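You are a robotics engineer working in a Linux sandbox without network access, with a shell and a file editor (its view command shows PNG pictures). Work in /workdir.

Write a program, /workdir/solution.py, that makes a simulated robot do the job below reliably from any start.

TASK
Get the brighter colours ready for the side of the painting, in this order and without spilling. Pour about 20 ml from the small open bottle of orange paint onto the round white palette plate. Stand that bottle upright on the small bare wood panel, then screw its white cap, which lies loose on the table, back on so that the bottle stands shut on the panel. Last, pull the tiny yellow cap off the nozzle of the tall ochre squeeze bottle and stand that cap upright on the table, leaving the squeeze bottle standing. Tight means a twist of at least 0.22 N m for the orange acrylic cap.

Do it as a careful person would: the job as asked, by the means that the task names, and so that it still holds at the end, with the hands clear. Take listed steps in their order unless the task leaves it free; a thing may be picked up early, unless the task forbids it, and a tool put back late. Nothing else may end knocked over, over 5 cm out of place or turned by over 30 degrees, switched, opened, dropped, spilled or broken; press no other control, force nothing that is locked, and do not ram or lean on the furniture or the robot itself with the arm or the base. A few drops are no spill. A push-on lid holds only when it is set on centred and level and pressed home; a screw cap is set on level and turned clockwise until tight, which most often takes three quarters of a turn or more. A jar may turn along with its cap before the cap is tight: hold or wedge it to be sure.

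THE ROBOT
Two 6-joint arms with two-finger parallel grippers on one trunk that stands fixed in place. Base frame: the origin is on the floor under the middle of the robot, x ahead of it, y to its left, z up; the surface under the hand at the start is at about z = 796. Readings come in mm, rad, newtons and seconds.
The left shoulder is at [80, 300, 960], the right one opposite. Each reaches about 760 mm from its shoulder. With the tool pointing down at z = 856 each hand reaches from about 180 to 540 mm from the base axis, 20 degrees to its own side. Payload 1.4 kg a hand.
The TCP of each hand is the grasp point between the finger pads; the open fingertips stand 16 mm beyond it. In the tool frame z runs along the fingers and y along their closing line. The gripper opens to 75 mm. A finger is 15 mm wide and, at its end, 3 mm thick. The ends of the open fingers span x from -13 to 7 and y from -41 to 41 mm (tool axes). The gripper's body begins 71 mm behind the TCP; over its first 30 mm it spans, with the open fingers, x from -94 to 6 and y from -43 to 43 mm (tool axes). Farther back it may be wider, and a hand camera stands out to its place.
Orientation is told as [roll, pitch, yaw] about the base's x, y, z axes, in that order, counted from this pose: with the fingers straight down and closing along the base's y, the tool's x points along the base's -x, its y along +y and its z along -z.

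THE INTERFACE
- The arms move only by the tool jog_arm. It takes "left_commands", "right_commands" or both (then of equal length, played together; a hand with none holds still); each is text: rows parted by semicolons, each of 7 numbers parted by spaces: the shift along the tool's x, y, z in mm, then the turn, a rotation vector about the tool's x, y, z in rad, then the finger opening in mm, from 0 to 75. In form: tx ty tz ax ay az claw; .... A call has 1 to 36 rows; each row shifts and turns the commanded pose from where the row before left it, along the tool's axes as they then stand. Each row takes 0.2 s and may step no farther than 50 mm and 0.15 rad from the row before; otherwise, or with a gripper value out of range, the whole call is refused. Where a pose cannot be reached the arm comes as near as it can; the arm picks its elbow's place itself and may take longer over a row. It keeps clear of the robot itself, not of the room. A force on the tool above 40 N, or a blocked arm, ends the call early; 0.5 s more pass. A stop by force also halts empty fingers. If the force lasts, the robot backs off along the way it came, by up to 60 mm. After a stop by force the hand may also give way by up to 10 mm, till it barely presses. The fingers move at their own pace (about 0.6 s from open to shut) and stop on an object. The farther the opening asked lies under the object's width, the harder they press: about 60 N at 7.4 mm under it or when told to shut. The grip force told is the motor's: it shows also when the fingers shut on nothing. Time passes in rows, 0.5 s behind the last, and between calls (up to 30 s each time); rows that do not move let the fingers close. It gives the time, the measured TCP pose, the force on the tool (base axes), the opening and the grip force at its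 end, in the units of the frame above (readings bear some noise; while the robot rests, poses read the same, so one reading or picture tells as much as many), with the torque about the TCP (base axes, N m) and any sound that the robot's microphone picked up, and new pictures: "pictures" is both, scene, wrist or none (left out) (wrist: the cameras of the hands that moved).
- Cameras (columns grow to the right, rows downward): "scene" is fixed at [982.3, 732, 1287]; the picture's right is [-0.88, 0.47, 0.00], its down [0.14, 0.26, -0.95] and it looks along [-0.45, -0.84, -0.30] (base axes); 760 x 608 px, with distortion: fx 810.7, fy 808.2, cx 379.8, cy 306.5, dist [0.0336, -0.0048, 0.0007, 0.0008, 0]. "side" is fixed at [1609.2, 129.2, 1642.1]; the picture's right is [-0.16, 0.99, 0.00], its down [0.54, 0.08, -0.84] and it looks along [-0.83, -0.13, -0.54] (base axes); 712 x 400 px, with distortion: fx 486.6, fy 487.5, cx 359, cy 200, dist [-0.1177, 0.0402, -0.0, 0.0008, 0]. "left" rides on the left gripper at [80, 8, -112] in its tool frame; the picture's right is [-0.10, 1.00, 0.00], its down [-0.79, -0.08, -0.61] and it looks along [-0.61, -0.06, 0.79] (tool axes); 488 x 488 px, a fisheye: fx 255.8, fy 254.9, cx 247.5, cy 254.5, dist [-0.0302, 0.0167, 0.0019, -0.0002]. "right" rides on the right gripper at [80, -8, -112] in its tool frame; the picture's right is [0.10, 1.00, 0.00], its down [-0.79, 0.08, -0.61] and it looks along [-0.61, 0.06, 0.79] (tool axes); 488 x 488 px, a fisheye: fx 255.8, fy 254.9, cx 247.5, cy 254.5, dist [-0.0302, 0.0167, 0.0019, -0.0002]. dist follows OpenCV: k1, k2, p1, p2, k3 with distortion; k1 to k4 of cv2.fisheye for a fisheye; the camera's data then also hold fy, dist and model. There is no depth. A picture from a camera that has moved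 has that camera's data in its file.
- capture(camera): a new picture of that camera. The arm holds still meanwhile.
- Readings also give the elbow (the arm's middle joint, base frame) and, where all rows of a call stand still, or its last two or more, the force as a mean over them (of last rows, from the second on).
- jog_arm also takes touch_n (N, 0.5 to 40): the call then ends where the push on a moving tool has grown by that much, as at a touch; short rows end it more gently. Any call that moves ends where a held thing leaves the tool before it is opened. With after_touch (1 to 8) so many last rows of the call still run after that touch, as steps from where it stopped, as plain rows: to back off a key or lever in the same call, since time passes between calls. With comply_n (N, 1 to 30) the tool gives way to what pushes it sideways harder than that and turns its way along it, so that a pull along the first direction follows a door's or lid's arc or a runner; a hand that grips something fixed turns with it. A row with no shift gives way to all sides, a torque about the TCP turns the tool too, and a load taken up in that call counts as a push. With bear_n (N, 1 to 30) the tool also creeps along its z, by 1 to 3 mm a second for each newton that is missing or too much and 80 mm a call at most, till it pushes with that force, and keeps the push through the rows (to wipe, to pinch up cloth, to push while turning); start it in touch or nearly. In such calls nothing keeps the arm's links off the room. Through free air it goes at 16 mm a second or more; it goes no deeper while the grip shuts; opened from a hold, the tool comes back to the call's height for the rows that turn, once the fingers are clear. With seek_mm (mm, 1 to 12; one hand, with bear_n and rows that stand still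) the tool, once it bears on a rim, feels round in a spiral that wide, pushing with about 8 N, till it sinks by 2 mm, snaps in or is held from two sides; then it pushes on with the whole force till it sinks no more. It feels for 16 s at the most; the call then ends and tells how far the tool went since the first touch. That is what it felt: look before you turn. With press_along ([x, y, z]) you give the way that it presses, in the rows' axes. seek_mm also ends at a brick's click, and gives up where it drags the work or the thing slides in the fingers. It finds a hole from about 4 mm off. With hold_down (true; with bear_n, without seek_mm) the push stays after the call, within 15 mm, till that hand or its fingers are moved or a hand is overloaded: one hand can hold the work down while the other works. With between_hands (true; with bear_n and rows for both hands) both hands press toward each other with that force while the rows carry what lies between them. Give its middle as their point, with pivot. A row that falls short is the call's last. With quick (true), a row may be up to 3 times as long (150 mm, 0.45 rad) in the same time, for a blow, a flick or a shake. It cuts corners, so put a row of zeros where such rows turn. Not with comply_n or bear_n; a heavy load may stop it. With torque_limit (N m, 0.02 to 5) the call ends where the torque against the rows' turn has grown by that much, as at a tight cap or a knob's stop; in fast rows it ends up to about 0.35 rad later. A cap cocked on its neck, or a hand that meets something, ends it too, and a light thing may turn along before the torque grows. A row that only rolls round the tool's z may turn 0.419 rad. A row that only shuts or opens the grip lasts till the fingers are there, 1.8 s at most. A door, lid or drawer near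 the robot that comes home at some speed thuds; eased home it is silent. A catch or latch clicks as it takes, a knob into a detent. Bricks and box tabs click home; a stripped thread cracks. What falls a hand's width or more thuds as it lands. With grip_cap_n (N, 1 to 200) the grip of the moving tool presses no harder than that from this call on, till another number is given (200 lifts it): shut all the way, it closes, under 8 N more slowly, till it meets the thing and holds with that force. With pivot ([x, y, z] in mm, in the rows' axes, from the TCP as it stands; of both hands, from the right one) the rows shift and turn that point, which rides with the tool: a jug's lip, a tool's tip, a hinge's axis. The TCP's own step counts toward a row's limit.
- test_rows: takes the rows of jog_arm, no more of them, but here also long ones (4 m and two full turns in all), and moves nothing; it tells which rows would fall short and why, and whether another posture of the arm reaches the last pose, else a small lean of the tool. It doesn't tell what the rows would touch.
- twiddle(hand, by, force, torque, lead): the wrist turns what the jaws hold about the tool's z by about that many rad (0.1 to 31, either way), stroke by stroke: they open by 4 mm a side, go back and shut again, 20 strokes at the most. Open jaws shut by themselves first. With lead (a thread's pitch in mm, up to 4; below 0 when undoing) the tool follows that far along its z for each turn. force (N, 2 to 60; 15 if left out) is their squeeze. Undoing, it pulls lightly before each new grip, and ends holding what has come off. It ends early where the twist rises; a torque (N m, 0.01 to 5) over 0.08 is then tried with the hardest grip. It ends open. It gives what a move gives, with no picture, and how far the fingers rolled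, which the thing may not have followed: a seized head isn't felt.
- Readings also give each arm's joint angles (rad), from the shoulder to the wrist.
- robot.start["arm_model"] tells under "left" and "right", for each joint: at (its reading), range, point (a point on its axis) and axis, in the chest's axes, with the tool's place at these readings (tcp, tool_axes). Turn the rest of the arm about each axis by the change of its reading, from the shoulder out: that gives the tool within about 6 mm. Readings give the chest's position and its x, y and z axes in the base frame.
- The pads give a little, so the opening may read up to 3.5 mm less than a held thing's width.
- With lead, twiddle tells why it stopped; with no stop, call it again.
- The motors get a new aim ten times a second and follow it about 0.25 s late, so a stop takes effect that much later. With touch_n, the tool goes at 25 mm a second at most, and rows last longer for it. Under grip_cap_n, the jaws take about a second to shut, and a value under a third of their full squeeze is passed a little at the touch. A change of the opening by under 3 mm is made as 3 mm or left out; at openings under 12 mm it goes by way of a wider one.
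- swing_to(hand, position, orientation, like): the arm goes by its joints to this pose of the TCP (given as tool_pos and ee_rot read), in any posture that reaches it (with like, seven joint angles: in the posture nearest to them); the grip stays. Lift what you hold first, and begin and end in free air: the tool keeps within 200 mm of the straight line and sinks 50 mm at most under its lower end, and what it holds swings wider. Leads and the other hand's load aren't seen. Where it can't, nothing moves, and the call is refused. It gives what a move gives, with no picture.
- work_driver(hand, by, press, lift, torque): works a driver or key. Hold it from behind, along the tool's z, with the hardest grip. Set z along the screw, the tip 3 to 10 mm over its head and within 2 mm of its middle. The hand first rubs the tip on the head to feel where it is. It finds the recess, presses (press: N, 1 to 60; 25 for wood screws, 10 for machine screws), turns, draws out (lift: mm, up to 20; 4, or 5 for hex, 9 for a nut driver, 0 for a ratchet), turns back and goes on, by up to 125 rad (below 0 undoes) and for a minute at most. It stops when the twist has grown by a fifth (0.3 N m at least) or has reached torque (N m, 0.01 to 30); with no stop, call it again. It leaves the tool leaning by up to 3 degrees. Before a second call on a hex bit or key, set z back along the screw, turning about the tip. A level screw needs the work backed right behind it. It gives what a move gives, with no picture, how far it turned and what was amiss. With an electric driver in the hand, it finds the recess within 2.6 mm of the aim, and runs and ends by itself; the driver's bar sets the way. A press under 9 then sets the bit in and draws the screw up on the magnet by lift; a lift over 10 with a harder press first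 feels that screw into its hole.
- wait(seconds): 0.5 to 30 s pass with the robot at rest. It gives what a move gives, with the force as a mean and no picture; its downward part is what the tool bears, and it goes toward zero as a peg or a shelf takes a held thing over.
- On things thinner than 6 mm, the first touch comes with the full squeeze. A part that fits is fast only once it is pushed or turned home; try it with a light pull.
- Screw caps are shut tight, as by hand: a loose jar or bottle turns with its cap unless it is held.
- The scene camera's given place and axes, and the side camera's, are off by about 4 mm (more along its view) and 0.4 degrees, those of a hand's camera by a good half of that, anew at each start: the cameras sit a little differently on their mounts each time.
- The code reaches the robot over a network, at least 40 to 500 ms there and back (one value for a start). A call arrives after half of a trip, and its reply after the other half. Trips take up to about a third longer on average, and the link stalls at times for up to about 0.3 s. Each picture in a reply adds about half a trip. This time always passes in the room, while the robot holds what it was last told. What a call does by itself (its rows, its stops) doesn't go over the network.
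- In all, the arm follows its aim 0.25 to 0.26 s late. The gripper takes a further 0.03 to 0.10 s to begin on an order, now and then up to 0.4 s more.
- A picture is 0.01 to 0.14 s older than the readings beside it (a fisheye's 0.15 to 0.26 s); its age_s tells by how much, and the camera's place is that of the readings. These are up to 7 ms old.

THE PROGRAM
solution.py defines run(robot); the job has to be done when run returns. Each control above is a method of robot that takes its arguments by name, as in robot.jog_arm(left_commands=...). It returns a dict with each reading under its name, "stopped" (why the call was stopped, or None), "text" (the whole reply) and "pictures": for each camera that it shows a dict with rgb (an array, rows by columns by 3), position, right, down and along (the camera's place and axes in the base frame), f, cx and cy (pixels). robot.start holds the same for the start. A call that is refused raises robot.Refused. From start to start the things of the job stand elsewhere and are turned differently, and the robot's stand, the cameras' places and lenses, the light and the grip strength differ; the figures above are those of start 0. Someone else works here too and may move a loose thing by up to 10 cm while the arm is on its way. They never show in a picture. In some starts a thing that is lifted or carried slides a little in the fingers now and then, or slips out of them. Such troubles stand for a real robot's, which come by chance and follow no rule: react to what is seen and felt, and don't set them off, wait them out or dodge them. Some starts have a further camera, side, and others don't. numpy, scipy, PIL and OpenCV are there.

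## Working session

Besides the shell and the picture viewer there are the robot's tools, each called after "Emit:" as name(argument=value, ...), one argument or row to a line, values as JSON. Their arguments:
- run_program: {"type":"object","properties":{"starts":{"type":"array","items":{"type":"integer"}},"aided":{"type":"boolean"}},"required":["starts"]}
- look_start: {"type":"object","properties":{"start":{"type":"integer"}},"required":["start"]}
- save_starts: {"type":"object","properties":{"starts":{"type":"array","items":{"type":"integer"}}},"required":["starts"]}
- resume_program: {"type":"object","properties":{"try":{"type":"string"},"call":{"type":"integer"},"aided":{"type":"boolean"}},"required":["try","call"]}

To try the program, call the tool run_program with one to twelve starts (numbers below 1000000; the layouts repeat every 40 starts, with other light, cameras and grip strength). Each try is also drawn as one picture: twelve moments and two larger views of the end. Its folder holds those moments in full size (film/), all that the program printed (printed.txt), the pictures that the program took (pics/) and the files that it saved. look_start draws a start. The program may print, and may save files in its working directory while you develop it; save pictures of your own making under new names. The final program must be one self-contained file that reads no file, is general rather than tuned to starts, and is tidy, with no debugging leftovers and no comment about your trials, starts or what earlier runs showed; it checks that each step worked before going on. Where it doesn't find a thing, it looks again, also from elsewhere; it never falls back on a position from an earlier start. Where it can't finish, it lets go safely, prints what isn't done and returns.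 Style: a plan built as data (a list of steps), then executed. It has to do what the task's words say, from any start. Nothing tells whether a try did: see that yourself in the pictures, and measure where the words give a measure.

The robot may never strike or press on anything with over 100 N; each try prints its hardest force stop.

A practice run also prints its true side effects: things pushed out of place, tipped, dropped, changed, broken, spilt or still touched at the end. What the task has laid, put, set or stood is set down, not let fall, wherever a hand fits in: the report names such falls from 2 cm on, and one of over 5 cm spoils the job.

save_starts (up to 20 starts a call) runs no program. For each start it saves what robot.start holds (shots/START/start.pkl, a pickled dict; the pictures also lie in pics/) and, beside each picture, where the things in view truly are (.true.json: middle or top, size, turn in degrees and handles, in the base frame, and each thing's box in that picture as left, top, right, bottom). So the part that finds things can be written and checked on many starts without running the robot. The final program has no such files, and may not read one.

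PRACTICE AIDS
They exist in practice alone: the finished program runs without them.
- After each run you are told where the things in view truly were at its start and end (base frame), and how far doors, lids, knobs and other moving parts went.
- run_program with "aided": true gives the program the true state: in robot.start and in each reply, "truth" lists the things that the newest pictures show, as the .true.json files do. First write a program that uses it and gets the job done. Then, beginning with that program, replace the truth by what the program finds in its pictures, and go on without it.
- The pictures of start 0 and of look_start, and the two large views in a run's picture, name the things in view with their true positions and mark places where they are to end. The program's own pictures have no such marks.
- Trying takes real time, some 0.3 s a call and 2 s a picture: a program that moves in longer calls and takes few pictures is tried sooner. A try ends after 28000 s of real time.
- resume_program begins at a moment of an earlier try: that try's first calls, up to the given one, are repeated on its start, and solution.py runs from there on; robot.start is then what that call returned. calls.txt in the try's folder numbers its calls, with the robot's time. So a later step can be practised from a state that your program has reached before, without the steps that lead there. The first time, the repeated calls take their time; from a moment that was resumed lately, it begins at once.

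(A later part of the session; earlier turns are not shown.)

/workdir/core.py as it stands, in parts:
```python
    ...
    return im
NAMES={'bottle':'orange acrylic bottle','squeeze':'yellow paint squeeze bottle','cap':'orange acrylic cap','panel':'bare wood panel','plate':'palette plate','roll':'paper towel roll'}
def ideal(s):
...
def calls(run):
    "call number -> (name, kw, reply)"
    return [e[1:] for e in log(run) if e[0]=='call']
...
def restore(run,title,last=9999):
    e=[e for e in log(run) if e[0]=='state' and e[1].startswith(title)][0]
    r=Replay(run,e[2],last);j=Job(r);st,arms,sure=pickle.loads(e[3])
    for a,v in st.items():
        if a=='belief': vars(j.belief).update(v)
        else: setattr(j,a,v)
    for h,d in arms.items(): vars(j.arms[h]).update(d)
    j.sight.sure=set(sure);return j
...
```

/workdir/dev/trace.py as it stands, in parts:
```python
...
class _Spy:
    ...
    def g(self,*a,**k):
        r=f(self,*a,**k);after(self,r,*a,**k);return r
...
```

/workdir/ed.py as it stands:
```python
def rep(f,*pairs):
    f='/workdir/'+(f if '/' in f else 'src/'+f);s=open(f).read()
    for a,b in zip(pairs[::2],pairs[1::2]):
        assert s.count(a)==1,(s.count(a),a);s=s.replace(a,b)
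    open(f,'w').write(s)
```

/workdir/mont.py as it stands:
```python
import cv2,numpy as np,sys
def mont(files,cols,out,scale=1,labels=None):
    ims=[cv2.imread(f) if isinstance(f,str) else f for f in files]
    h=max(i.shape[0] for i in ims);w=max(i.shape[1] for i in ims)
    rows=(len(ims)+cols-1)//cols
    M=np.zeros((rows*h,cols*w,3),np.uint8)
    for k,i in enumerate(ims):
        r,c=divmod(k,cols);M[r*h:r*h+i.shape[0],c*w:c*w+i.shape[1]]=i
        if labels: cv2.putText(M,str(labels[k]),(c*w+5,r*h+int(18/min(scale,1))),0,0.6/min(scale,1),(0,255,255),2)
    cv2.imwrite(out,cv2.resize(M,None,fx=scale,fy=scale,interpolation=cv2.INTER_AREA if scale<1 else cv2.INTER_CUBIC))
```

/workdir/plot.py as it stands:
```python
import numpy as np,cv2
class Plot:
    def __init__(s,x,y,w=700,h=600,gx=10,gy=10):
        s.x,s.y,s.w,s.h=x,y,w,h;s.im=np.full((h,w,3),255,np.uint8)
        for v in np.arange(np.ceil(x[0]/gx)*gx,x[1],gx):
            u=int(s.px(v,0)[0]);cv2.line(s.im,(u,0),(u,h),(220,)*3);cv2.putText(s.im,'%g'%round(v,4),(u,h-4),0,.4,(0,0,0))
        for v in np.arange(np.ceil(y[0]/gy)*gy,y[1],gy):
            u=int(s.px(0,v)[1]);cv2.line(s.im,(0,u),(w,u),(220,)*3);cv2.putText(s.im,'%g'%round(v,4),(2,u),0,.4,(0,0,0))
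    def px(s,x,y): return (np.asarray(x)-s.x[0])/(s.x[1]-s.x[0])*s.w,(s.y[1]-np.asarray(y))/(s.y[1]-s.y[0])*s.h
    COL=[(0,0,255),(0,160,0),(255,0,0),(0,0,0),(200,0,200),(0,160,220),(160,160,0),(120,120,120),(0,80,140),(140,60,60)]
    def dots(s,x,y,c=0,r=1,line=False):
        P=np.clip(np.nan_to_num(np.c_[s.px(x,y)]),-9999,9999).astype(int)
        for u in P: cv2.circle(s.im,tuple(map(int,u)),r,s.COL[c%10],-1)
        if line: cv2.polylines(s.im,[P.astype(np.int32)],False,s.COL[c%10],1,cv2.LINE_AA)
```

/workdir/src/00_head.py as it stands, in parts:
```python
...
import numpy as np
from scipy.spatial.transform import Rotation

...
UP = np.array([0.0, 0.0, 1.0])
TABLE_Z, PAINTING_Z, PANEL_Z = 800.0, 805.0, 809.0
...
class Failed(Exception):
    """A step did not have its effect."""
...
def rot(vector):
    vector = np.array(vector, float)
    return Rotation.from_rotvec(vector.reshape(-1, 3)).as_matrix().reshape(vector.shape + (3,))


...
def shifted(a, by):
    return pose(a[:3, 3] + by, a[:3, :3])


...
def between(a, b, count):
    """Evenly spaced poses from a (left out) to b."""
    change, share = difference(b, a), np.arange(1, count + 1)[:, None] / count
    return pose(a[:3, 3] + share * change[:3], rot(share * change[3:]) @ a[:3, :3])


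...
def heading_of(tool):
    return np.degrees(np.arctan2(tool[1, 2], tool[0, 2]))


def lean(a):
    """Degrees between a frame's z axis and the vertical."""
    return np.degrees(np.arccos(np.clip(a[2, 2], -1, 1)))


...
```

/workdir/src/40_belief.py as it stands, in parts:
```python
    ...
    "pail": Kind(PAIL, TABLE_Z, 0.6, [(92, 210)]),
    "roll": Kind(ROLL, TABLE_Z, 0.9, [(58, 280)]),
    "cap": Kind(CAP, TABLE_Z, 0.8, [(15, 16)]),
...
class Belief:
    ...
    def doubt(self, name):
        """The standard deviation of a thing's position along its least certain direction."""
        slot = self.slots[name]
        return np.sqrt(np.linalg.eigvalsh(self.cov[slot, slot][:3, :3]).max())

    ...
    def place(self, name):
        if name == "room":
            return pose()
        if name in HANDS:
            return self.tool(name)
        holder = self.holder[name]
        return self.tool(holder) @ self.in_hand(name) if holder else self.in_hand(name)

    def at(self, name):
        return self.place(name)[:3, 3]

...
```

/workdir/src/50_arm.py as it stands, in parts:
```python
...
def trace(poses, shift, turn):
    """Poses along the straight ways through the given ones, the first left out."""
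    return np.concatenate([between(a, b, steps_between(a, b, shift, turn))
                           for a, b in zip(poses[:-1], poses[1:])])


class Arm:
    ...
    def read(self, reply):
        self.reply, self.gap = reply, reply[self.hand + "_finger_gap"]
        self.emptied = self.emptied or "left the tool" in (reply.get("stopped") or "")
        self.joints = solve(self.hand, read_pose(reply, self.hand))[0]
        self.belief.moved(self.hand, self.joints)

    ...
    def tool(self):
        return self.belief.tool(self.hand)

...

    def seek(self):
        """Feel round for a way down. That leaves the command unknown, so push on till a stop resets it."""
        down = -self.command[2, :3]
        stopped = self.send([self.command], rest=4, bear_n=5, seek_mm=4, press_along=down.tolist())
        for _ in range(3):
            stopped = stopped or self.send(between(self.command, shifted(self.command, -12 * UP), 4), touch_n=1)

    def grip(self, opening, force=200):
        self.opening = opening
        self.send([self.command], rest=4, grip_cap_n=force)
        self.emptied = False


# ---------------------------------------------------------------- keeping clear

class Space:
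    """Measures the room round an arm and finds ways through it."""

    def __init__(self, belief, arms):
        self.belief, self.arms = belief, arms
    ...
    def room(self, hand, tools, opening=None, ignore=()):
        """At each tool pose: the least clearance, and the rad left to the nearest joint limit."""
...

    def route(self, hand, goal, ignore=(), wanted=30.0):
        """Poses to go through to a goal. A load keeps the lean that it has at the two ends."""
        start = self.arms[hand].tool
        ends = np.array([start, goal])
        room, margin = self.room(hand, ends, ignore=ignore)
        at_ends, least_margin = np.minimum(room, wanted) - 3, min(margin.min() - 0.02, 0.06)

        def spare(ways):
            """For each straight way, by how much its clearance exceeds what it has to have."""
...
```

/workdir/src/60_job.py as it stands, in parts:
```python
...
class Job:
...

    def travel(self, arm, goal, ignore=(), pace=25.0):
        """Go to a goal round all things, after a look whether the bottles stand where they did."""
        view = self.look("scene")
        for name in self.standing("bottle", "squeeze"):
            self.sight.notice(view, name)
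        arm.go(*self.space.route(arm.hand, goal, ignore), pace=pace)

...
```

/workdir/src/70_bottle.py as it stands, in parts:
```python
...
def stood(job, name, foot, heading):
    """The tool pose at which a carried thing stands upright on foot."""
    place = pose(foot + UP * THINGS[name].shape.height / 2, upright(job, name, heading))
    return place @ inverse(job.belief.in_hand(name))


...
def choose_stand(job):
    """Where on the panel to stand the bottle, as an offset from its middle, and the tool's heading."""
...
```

```bash
cd /workdir && ls runs/022_start104/film; cat src/20_view.py | sed -n 1,193p
```

```text
00_0s.png
01_14s.png
02_27s.png
03_47s.png
04_65s.png
05_84s.png
06_96s.png
07_109s.png
08_121s.png
09_150s.png
10_171s.png
11_182s.png


# ---------------------------------------------------------------- pictures

def sample(image, pixels):
    """The image's values at an array of (column, row) places."""
    flat = pixels.reshape(-1, 2).astype(np.float32)
    padded = np.vstack([flat, np.zeros((1024 - len(flat) % 1024, 2), np.float32)])
    values = cv2.remap(image, padded.reshape(-1, 1024, 2), None, cv2.INTER_LINEAR,
                       borderMode=cv2.BORDER_REPLICATE)
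    return values.reshape((-1,) + image.shape[2:])[:len(flat)].reshape(
        pixels.shape[:-1] + image.shape[2:])


def white_gain(rgb):
    """Channel gains that make the picture's commonest pale colour neutral."""
    colours = cv2.blur(rgb, (5, 5)).reshape(-1, 3)[::7].astype(float) + 1
    logs = np.log(colours[(colours.min(1) > 60) & (colours.max(1) < 245)])
    logs -= logs.mean(1, keepdims=True)
    cast = np.zeros(3)
    for width in (0.15, 0.08, 0.06):
        near = logs[np.abs(logs - cast).max(1) < width]
        if len(near):
            cast = np.median(near, 0)
    return np.exp(-cast).astype(np.float32)


class View:
    """One picture, with its lens, its camera's pose and maps of the colours that matter."""

    def __init__(self, name, picture):
        self.name, self.rgb = name, picture["rgb"]
        left, _, right = np.linalg.svd(
            np.column_stack([picture[axis] for axis in ("right", "down", "along")]))
        self.told = self.pose = pose(picture["position"], left @ right)
        self.focal = np.array([picture["f"], picture.get("fy", picture["f"])])
        self.centre = np.array([picture["cx"], picture["cy"]])
        self.dist = np.array(picture.get("dist", np.zeros(5)), float)
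        self.fisheye = picture.get("model") == "fisheye"

        self.image = self.rgb.astype(np.float32) * white_gain(self.rgb)
        smooth = cv2.GaussianBlur(self.image, (0, 0), 0.8)
        hue, sat, value = cv2.split(cv2.cvtColor(smooth / 255, cv2.COLOR_RGB2HSV))
        hue, lit = np.where(hue > 300, hue - 360, hue), ramp(value, 0.06, 0.12)
        self.logs = np.log(smooth + 10)
        self.like = {
            "orange": band(hue, -2, 5, 22, 28) * ramp(sat, 0.3, 0.45) * lit,
            "ochre": band(hue, 37, 41, 56, 64) * ramp(sat, 0.2, 0.28) * lit,
            "wood": band(hue, 18, 24, 38, 42) * band(sat, 0.15, 0.23, 0.55, 0.7) * lit,
            "blue": band(hue, 195, 205, 235, 250) * ramp(sat, 0.3, 0.45),
            "white": ramp(sat, 0.26, 0.18) * ramp(value, 0.2, 0.35),
        }

        self.clear = np.zeros(self.rgb.shape[:2], np.float32)
        self.clear[3:-3, 3:-3] = 1
        if self.fisheye:
            rows, columns = np.indices(self.clear.shape)
            self.clear *= np.hypot(columns - self.centre[0], rows - self.centre[1]) < 1.04 * self.focal[0]
        self.framed = self.clear.copy()

    @property
    def eye(self):
        return self.pose[:3, 3]

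    def lens(self, local):
        """Pixels of points given in the camera's axes."""
        k = self.dist
        if self.fisheye:
            off = np.hypot(local[..., 0], local[..., 1]) + 1e-9
            angle = np.minimum(np.arctan2(off, local[..., 2]), 1.5)
            square = angle * angle
            gain = 1 + square * (k[0] + square * (k[1] + square * (k[2] + square * k[3])))
            return local[..., :2] * (angle * gain / off)[..., None] * self.focal + self.centre
        depth = np.maximum(local[..., 2], 1e-3)
        x, y = np.clip(local[..., 0] / depth, -1, 1), np.clip(local[..., 1] / depth, -1, 1)
        square = x * x + y * y
        gain = 1 + square * (k[0] + square * (k[1] + square * k[4]))
        bent = np.stack([x * gain + 2 * k[2] * x * y + k[3] * (square + 2 * x * x),
                         y * gain + 2 * k[3] * x * y + k[2] * (square + 2 * y * y)], -1)
        return bent * self.focal + self.centre

    def pixel(self, points):
        return self.lens((np.asarray(points, float) - self.eye) @ self.pose[:3, :3])

    def ray(self, pixels):
        """Unit directions of pixels, in the base frame."""
        flat = (pixels - self.centre) / self.focal
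        for _ in range(8):
            if self.fisheye:
                angle = np.linalg.norm(flat, axis=-1, keepdims=True)
                local = np.concatenate([flat * np.sinc(angle / np.pi), np.cos(angle)], -1)
            else:
                local = np.concatenate([flat, np.ones_like(flat[..., :1])], -1)
            flat = flat + (pixels - self.lens(local)) / self.focal
        return unit(local) @ self.pose[:3, :3].T

    def hide(self, points, rim=2):
        """Leave out of all later fits what lies in the convex outline of some points."""
        points = points[unit(points - self.eye) @ self.pose[:3, 2] > 0.05]
        if len(points):
            hull = cv2.convexHull(np.round(self.pixel(points)).astype(np.int32))
            cv2.fillConvexPoly(self.clear, hull, 0)
            cv2.polylines(self.clear, [hull], True, 0, 2 * rim + 1)


Fit = namedtuple("Fit", "pose information share count")


def fit_room(view, span):
    """The turn of the room's straight lines as seen, up to span degrees off the base's axes."""
    grey = cv2.cvtColor(view.rgb, cv2.COLOR_RGB2GRAY).astype(np.float32)
    grey = np.clip(grey * 230 / np.percentile(grey, 98), 0, 255).astype(np.uint8)
    found = cv2.createLineSegmentDetector(cv2.LSD_REFINE_STD, 0.8, 0.6, 1.0).detect(grey)[0]
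    if found is None:
        return None
    lines = found.reshape(-1, 2, 2).astype(float)
    length = np.linalg.norm(lines[:, 0] - lines[:, 1], axis=1)
    usable = (length > 9) & (sample(cv2.erode(view.clear, np.ones((7, 7))), lines.mean(1)) > 0.5)
    if usable.sum() < 10:
        return None
    ends, length = view.ray(lines[usable]), length[usable]
    normal, middle = unit(np.cross(ends[:, 0], ends[:, 1])), unit(ends.sum(1))
    leverage = np.maximum(np.sqrt(1 - middle ** 2), 0.2)

    steps = np.arange(-np.ceil(span), span + 0.1)
    turns = np.stack(np.meshgrid(steps, steps, steps), -1).reshape(-1, 3)
    turns = rot(np.radians(turns[np.linalg.norm(turns, axis=1) <= span]))
    misses = (np.abs(normal @ turns) / leverage).min(-1) / np.hypot(0.012, 0.3 / length)
    axes = turns[(np.exp(-0.5 * misses ** 2) @ np.minimum(length, 60)).argmax()]

    index = np.arange(len(length))
    for noise in [0.006] * 5 + [0.003] * 10:
        sigma = np.hypot(noise, 0.25 / length)
        misses = normal @ axes / leverage
        nearest = np.abs(misses).argmin(1)
        miss = misses[index, nearest]
        slope = np.cross(axes.T[nearest], normal) / leverage[index, nearest, None]
        weight = (1 + (miss / sigma / 2) ** 2) ** -2 / sigma ** 2
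        information = slope.T @ (slope * weight[:, None]) + np.eye(3) * 100
        axes = rot(-np.linalg.solve(information, slope.T @ (weight * miss))) @ axes
    full = np.eye(6) * 1e-8
    full[3:, 3:] = information / 4
    agree = np.abs(miss) < 2.5 * sigma
    return Fit(pose(axes=axes), full, agree.mean(), agree.sum())


def edge_strength(view, pixels, normals, reach, colour, plain):
    """How much like the edge of a thing the picture looks along each outward normal."""
    steps = np.arange(-reach - 2, reach + 2.01, 0.5)
    places = pixels[:, None] + steps[:, None] * normals[:, None]
    along = (normals[:, ::-1] * [1, -1])[:, None]
    values = 16 * np.sqrt(sum(sample(view.image, places + k * along) for k in (-1, 0, 1)) / 3 + 8)
    change = np.zeros(values.shape[:2], np.float32)
    change[:, 1:-1] = ((values[:, 2:] - values[:, :-2]) ** 2).sum(-1)
    strength = (change / (cv2.blur(change, (13, 1)) + 40)) ** 2
    if colour in view.like and colour != "white":
        inside = sample(view.like[colour], places - 2 * normals[:, None])
        outside = sample(view.like[colour], places + 2.5 * normals[:, None])
        strength *= np.where(plain[:, None], 0.3, 0.04 + inside * (1 - 0.8 * outside))
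    return steps, strength


def fit_outline(view, shape, guess, slack, reach=5.0):
    """Move a shape from a guessed pose, within slack, till its outline lies on edges."""
    prior = np.diag(np.r_[slack, 0.4] ** -2.0)
    place, swell = guess, 0.0
    for sigma in np.geomspace(reach, 0.7, 5):
        points, outward, plain = shape.outline(place, view.eye)
        seen = sample(view.framed if shape.own else view.clear, view.pixel(points)) > 0.5
        if seen.sum() < 8:
            return None
        points, outward, plain = points[seen], outward[seen], plain[seen]
        pixels = view.pixel(points)
        motion = np.stack([10 * (view.pixel(points + 0.1 * axis) - pixels) for axis in np.eye(3)], -1)
        tangents = np.einsum("nij,nj->ni", motion, np.cross(outward, unit(points - view.eye)))
        normals = unit(tangents)[:, ::-1] * [1, -1]
        normals *= np.sign(np.einsum("ni,nij,nj->n", normals, motion, outward))[:, None]
        shift = np.einsum("ni,nij->nj", normals, motion)
        slope = np.column_stack([shift, np.cross(points - place[:3, 3], shift), np.ones(len(shift))])
        steps, strength = edge_strength(view, pixels + swell * normals, normals,
                                        int(3 * sigma + 2), shape.colour, plain)
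        so_far, change = np.r_[difference(place, guess), swell], np.zeros(7)
        for _ in range(6):
            votes = strength * np.exp(-0.5 * ((steps - (slope @ change)[:, None]) / sigma) ** 2)
            support = votes.sum(1)
            weight = support / (support + 0.5) * 0.5 / sigma ** 4      # coarse passes trust the guess
            information = slope.T @ (slope * weight[:, None]) + prior
            wanted = votes @ steps / (support + 1e-9)
            change = np.linalg.solve(information, slope.T @ (weight * wanted) - prior @ so_far)
        place, swell = nudge(place, change[:6]), swell + change[6]
    good = support > 0.6
    information = inverse(inverse(information)[:6, :6])
    return Fit(place, information, good.sum() / max(seen.sum(), len(seen) / 2), good.sum())
```

```bash
cd /workdir && cat > t35.py <<'E'
from core import *
j=restore('022_start105','stand the bottle');b=j.belief
for n in b.base: print(n,b.at(n).round(),round(b.doubt(n),1))
print('tool',j.right.tool[:3,3],heading_of(j.right.tool),np.degrees(j.right.joints).round(),'bottle axis',b.place('bottle')[:3,2])
off,h=choose_stand(j);g=stood(j,'bottle',b.at('panel')*[1,1,0]+off+(PANEL_Z+50)*UP,h);print(off,h,g[:3,3])
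ends=np.array([j.right.tool,g]);print(j.space.room('right',ends))
for ign in ('squeeze','roll','plate','left','table'):
    print(ign,j.space.room('right',between(ends[0],g,10),ignore=(ign,))[0].round())
print(j.space.room('right',between(ends[0],g,10))[1])
for up in (50,100,150,200):
    print(up,*j.space.room('right',shifted(ends[0],up*UP)),[np.round(x,2) for x in j.space.room('right',np.array([shifted(t,up*UP) for t in between(ends[0],g,6)]))])
E
python3 t35.py; grep -B1 -A3 route runs/022_start105/trace.txt | grep route
```

```text
bottle [ 750. -119.  926.] 0.9
squeeze [ 565. -152.  906.] 2.3
plate [ 747. -149.  824.] 2.3
panel [ 436. -183.  806.] 2.3
pail [ 796. -344.  857.] 2.6
roll [ 644. -365.  941.] 3.2
cap [ 447. -309.  808.] 2.3
tool [ 752.01 -129.47  937.4 ] 14.993637625262787 [11. 62. 52. -6.  2. 39.] bottle axis [ 0.12 -0.64  0.76]
[-12.   0.   0.] 60 [ 424.63 -182.89  941.58]
(array([ 8.43, 45.24]), array([0.45, 0.58]))
squeeze [30. 28. 26. 27. 42. 46. 46. 45. 45. 45.]
roll [-28. -35. -17. -27. -39. -45. -14.  17.  45.  45.]
plate [-28. -35. -17. -27. -39. -45. -14.  17.  45.  45.]
left [-28. -35. -17. -27. -39. -45. -14.  17.  45.  45.]
table [-28. -35. -17. -27. -39. -45. -14.  17.  46.  63.]
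[0.77 1.   1.02 0.95 0.9  0.88 0.85 0.76 0.67 0.58]
50 9.264499649224536 0.31031891907887815 [array([-24.22,   2.05, -36.65, -21.47,  32.56,  83.97]), array([0.84, 1.16, 1.04, 0.88, 0.73, 0.58])]
100 34.43741742167018 -0.026856434802035534 [array([-15.02,  25.4 , -19.64,  -1.86,  38.12,  88.33]), array([0.7 , 1.05, 1.04, 0.88, 0.73, 0.58])]
150 54.54934184374095 -0.29736548532931334 [array([ 20.09,  43.19,  -0.47,  11.81,  61.43, 108.02]), array([0.49, 0.89, 1.04, 0.88, 0.73, 0.58])]
200 94.68119428715734 -0.4908418949439391 [array([ 69.91,  74.09,  46.71,  50.57,  83.21, 122.93]), array([0.11, 0.66, 0.95, 0.88, 0.73, 0.58])]
   route [[400.0, -270.0, 1080.0]]
   route [[420.0, -130.0, 1060.0]]
   route [[440.0, -340.0, 1060.0]]
   route [[416.0, -80.0, 921.0]]
   route [[579.0, -35.0, 979.0], [731.0, -46.0, 1018.0], [750.0, -127.0, 937.0]]
```

View /workdir/runs/022_start105/film/07_95s.png

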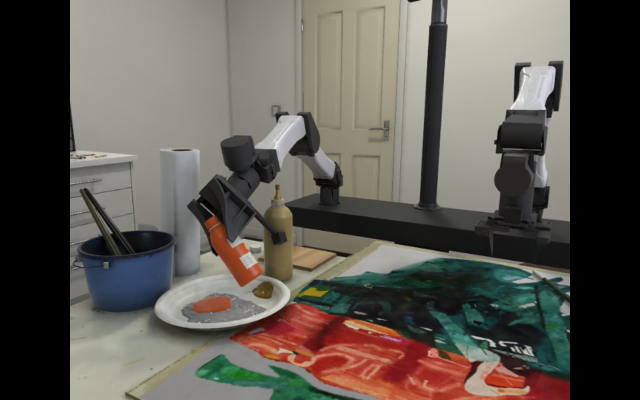

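```bash
cd /workdir && cat t17.py ed.py; python3 - <<'E'
import re
s=open('/workdir/src/50_arm.py').read()
i=s.index('    def route(self')
s=s[:i]+'''    def waypoints(self, hand, ends, count):
        """Random free poses near the way between two. They differ from that way in heading, not in lean."""
        random, way = self.random, np.concatenate([ends.repeat(3, 0), between(*ends, 10)])
        points = way[random.integers(0, len(way), 8 * count)]
        points[:, :3, 3] += random.normal([-20, 0, 60], [80, 70, 60], (8 * count, 3)) * random.uniform(
            0.3, 1.3, (8 * count, 1))
        points[:, :3, :3] = rot(random.normal(0, 0.3, (8 * count, 1)) * UP) @ points[:, :3, :3]
        room, margin = self.room(hand, points)
        return points[(room > CLEARANCE) & (margin > 0.1)][:count]

    def route(self, hand, goal):
        """Poses to go through to a goal: the cheapest path in a net of random waypoints."""
        ends = np.array([self.arms[hand].tool, goal])
        room, margin = self.room(hand, ends)
        at_ends, least_margin = np.minimum(room, CLEARANCE) - 3, min(margin.min() - 0.02, 0.06)

        def lack(ways):
            """For each straight way, by how much its clearance falls short of what it has to have."""
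            tools = np.array([between(a, b, 16) for a, b in ways])
            gone = np.linalg.norm(tools[:, :, None, :3, 3] - ends[:, :3, 3], axis=-1)
            needed = np.minimum((at_ends + 0.2 * np.maximum(gone - 15, 0)).min(-1), CLEARANCE)
            room, margin = self.room(hand, tools)
            return np.maximum(needed - room, 400 * (least_margin - margin)).max(1).clip(0)

        for count, tolerance in ((0, 0), (60, 3), (200, 10), (400, 20)):
            points = np.concatenate([ends, self.waypoints(hand, ends, count)]) if count else ends
            lengths = np.linalg.norm(points[:, None, :3, 3] - points[:, :3, 3], axis=-1)
            linked = lengths <= np.sort(lengths)[:, min(count, 12), None]
            linked[:2] = True
            pairs = np.argwhere(np.triu(linked | linked.T, 1))
            lacks, costs = np.zeros_like(lengths), np.zeros_like(lengths)
            lacks[tuple(pairs.T)] = lack(points[pairs])
            costs[tuple(pairs.T)] = (60 + lengths + 20 * lacks + 2 * lacks ** 2)[tuple(pairs.T)]
            onward, path = dijkstra(costs, directed=False, indices=1, return_predecessors=True)[1], [0]
            while path[-1] != 1:
                path.append(onward[path[-1]])
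            if (lacks + lacks.T)[path[:-1], path[1:]].max() <= tolerance:
                return points[path[1:]]
        raise Failed(f"no clear way for the {hand} arm")
'''
s=s.replace('''# ---------------------------------------------------------------- keeping clear

class''','''# ---------------------------------------------------------------- keeping clear

CLEARANCE = 30.0


class''')
i=s.index('    def seek(self)');k=s.index('    def grip(self')
s=s[:i]+s[k:]
open('/workdir/src/50_arm.py','w').write(s)
E
grep -n "travel(" src/*.py | grep -v "def " | grep ignore; python3 - <<'E'
import sys;sys.path.insert(0,'/workdir')
from ed import rep
rep('00_head.py','from scipy.spatial','from scipy.sparse.csgraph import dijkstra\nfrom scipy.spatial')
rep('60_job.py','def travel(self, arm, goal, ignore=(), pace=25.0)','def travel(self, arm, goal, pace=25.0)','route(arm.hand, goal, ignore)','route(arm.hand, goal)')
rep('40_belief.py','[(58, 280)]','[(50, 280)]')
E
cat >> t35.py <<'E'
for k in range(6):
    t=time.time();r=j.space.route('right',g);w=trace([j.right.tool,*r],10,.05);print([x[:3,3].round().tolist() for x in r],j.space.room('right',w)[0].min().round(),round(time.time()-t,1))
E
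python3 t35.py | tail -6
```

```text
import core,sys
from core import *
for s in (map(int,sys.argv[1:]) if sys.argv[1:] else range(40)):
    j=ideal(s);b=j.belief;T00=j.right.tool;pic0=shot(s)['pictures']['right']
    v0=View('right',pic0);rel=inverse(T00)@v0.told
    foot=foot_of(j,'bottle');hs=range(-100,101,5)
    h=hs[j.best(j.right,[side_way(foot,h) for h in hs],0,'x',opening=OPEN,ignore=('table','bottle'))]
    setarm(j,'right',side_way(foot,h)[2],47);b.put('bottle',b.place('bottle'),spread(1,1),'right')
    setarm(j,'right',shifted(j.right.tool,70*UP),47)
    def ch(name):
        c=j.right.tool@rel;p=dict(pic0,position=c[:3,3],right=c[:3,0],down=c[:3,1],along=c[:3,2]);return j.sight.plain_view('right',p,47)
    j.check_hold=ch
    try:
        t=time.time();p=choose_pouring(j);W=tipped(j,p,(40,64,80,90,97));r,m=j.space.room('right',W)
        v=j.sight.shaded(ch(0),'plate',5);sp=np.tile(p.lip*[1,1,0]+(b.at('plate')[2]-14)*UP,(5,1))
        rt=j.space.route('right',W[0]);
        print('%2d'%s,'lip',(p.lip-b.at('plate')).round(),'h %4.0f turn %4.0f'%(p.heading,p.toward-p.heading),'room %.0f m %.2f J3 %.2f'%(r.min(),m.min(),solve('right',W)[0][:,2].min()),'sight',in_sight(j,v,W,sp)[2:],'vias',len(rt)-1,'%.1fs'%(time.time()-t))
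    except Failed as e: print(s,e)
def rep(f,*pairs):
    f='/workdir/'+(f if '/' in f else 'src/'+f);s=open(f).read()
    for a,b in zip(pairs[::2],pairs[1::2]):
        assert s.count(a)==1,(s.count(a),a);s=s.replace(a,b)
    open(f,'w').write(s)
[[654.0, -31.0, 1112.0], [574.0, 9.0, 1142.0], [425.0, -183.0, 942.0]] 5.0 3.3
[[716.0, -133.0, 1020.0], [549.0, -110.0, 1132.0], [425.0, -183.0, 942.0]] 7.0 0.8
[[720.0, -135.0, 1021.0], [618.0, -71.0, 1063.0], [504.0, -90.0, 1036.0], [425.0, -183.0, 942.0]] 8.0 3.1
[[711.0, -37.0, 1012.0], [464.0, 25.0, 1022.0], [425.0, -183.0, 942.0]] 8.0 0.8
[[686.0, -104.0, 1070.0], [498.0, -111.0, 1096.0], [425.0, -183.0, 942.0]] 7.0 0.7
[[713.0, -97.0, 1056.0], [627.0, -57.0, 1078.0], [530.0, -91.0, 1100.0], [425.0, -183.0, 942.0]] 10.0 3.1
```

```bash
cd /workdir && awk '/^== stand the bottle/,/^== hold/' runs/022_start147/trace.txt | grep -v ' room ' | cut -c1-170; python3 - <<'E'
from core import *
C=calls('022_start147');last={}
for n,(k,kw,r) in enumerate(C[:100]):
    for t in r.get('truth',[]) or []:
        if 'centre' in t and t['name'] in ('bare wood panel','palette plate','yellow paint squeeze bottle'):
            if t['name'] not in last or np.abs(np.subtract(last[t['name']],t['centre'])).max()>2: print(n,t['name'],t['centre'],t.get('yaw'));last[t['name']]=t['centre']
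E
```

```text
== stand the bottle on the panel call 55
   notice #56 right panel no []
   notice #57 scene panel no [(np.float64(0.23), [375.0, -271.0])]
   notice #58 side panel no [(np.float64(0.12), [417.0, -244.0])]
   notice #59 scene squeeze no []
   route [[400.0, -270.0, 1080.0]]
 #60 r t 113.3 tcp [ 401.1 -268.9 1083.1] cmd-q [-0.4 -0.6 -0.9 -0.2 -0.  -0.6] gap 45.9 F [-5.0, 0.3, -7.3] M [0.04, -0.15, -0.02]   off [-1.1 -1.1 -3.1 -0.   0.7  0.1]
   put panel [ 392.2 -238.9  804.5] {}
   notice #61 right panel no [(np.float64(0.6), [392.0, -239.0]), (np.float64(0.23), [425.0, -245.0])]
   fuse #62 scene squeeze share 0.94 n 137 [ 0.8  1.2  0.1 -0.1 -0.  -0. ] 
   route [[420.0, -130.0, 1060.0]]
 #63 r t 118.2 tcp [ 420.1 -129.1 1062. ] cmd-q [ 0.   0.6 -1.7  0.4 -0.5  0.1] gap 45.9 F [1.9, 0.8, 0.2] M [-0.07, 0.05, 0.04]   off [-0.1 -0.9 -2.  -0.6  0.4  0.5]
   put panel [ 408.6 -243.2  804.5] {}
   fuse #64 right panel share 1.00 n 72 [11.5 -5.9  2.1 -0.1 -0.8 -0. ] 
   fuse #65 scene squeeze share 0.92 n 135 [ 1.4  1.9  0.4 -0.3  0.2 -0. ] 
   route [[420.0, -250.0, 940.0]]
 #66 r t 124.8 tcp [ 421.7 -249.2  942.5] cmd-q [-0.2 -0.1  0.5 -2.3 -1.5 -1.3] gap 45.9 F [-0.8, 3.3, 0.7] M [0.0, 0.06, 0.01]   off [-1.3 -1.3 -2.7 -1.2  0.9  0.2]
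   fuse #67 right bottle share 0.83 n 73 [-1.4 -0.7 -0.1  0.  -0.3 -0. ] 
   fuse #67 right panel share 0.91 n 42 [-6.4  2.8 -2.  -1.7 -0.9 -0.3] 
 #68 r t 127.2 tcp [ 419.8 -247.7  903.7] cmd-q [ 0.2  0.2 -0.3 -0.4 -1.3  0.3] gap 45.9 F [-0.7, 0.2, 1.4] M [0.01, 0.11, 0.08]   off [-0.9 -0.1 -1.9 -0.2  0.6  0.2]
   fuse #69 right bottle share 0.80 n 73 [ 0.2 -0.3 -0.2  0.7  0.1  0. ] 
 #70 r t 129.3 tcp [ 420.5 -248.6  901.7] cmd-q [-0.2 -0.3 -0.3  0.3 -0.4  0.4] gap 45.9 F [0.4, 0.7, -2.0] M [-0.07, -0.05, 0.0]   off [-1.5 -0.  -1.7 -0.2  0.5 -0. ]
 #71 r t 130.9 tcp [ 417.9 -250.   900. ] cmd-q [-0.   0.1 -0.4  0.4 -0.4  0.7] gap 45.9 F [-1.3, -2.0, 0.1] M [-0.05, -0.02, -0.04]   off [ 1.   1.4  0.   0.3 -0.3  0. ]
 #72 r t 132.5 tcp [ 419.  -249.4  892.7] cmd-q [ 0.   0.5 -0.1 -0.6 -0.8  0.5] gap 45.9 F [-0.5, 0.9, 0.2] M [-0.08, 0.04, -0.06]   off [-0.1  0.8 -2.7 -0.  -0.1  0.1]
 #73 r t 134.1 tcp [ 419.1 -249.1  890.4] cmd-q [-0.1  0.6  0.7 -0.4  0.8 -0.2] gap 45.9 F [-1.8, -2.3, 4.6] M [0.05, 0.13, 0.07]  
 #74 r t 136.5 tcp [ 419.3 -248.9  891.3] cmd-q [-0.1  0.7  0.8 -0.6  1.  -0.1] gap 75.0 F [-0.7, -0.1, -0.5] M [-0.01, 0.05, -0.01] {'grip_cap_n': 20} 
   put bottle [ 418.3 -248.7  875.5] {}
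 #75 r t 139.2 tcp [ 368.9 -191.7  923.4] cmd-q [ 0.4  0.1 -0.2  0.1 -0.1 -0. ] gap 75.0 F [-1.8, -4.5, 0.4] M [-0.01, 0.05, 0.02]   off [ 1.2  0.4  2.6 -0.9 -0.4  0.7]
   fuse #76 right right share 1.00 n 118 [-0.5 -0.7  0.4  0.  -0.1 -0.1] 
   fuse #76 right bottle share 0.94 n 124 [ 2.2  0.6  4.4 -1.7  0.6  0. ] 
-- err bottle [-17, 3, 2] squeeze [-16, 2, 3] plate [-14, 3, 8] panel [-16, -5, 0] pail [-17, -1, 1] roll [-25, -20, 1] cap [-15, 0, -1] | 75s l[-0.  0.  0.  0.  0.  0.] 
== hold the bottle with the left hand call 76
0 palette plate [750.0, -202.0, 816.0] -90.0
0 bare wood panel [434.0, -244.0, 804.0] -101.0
0 yellow paint squeeze bottle [575.0, -319.0, 903.0] -86.0
```

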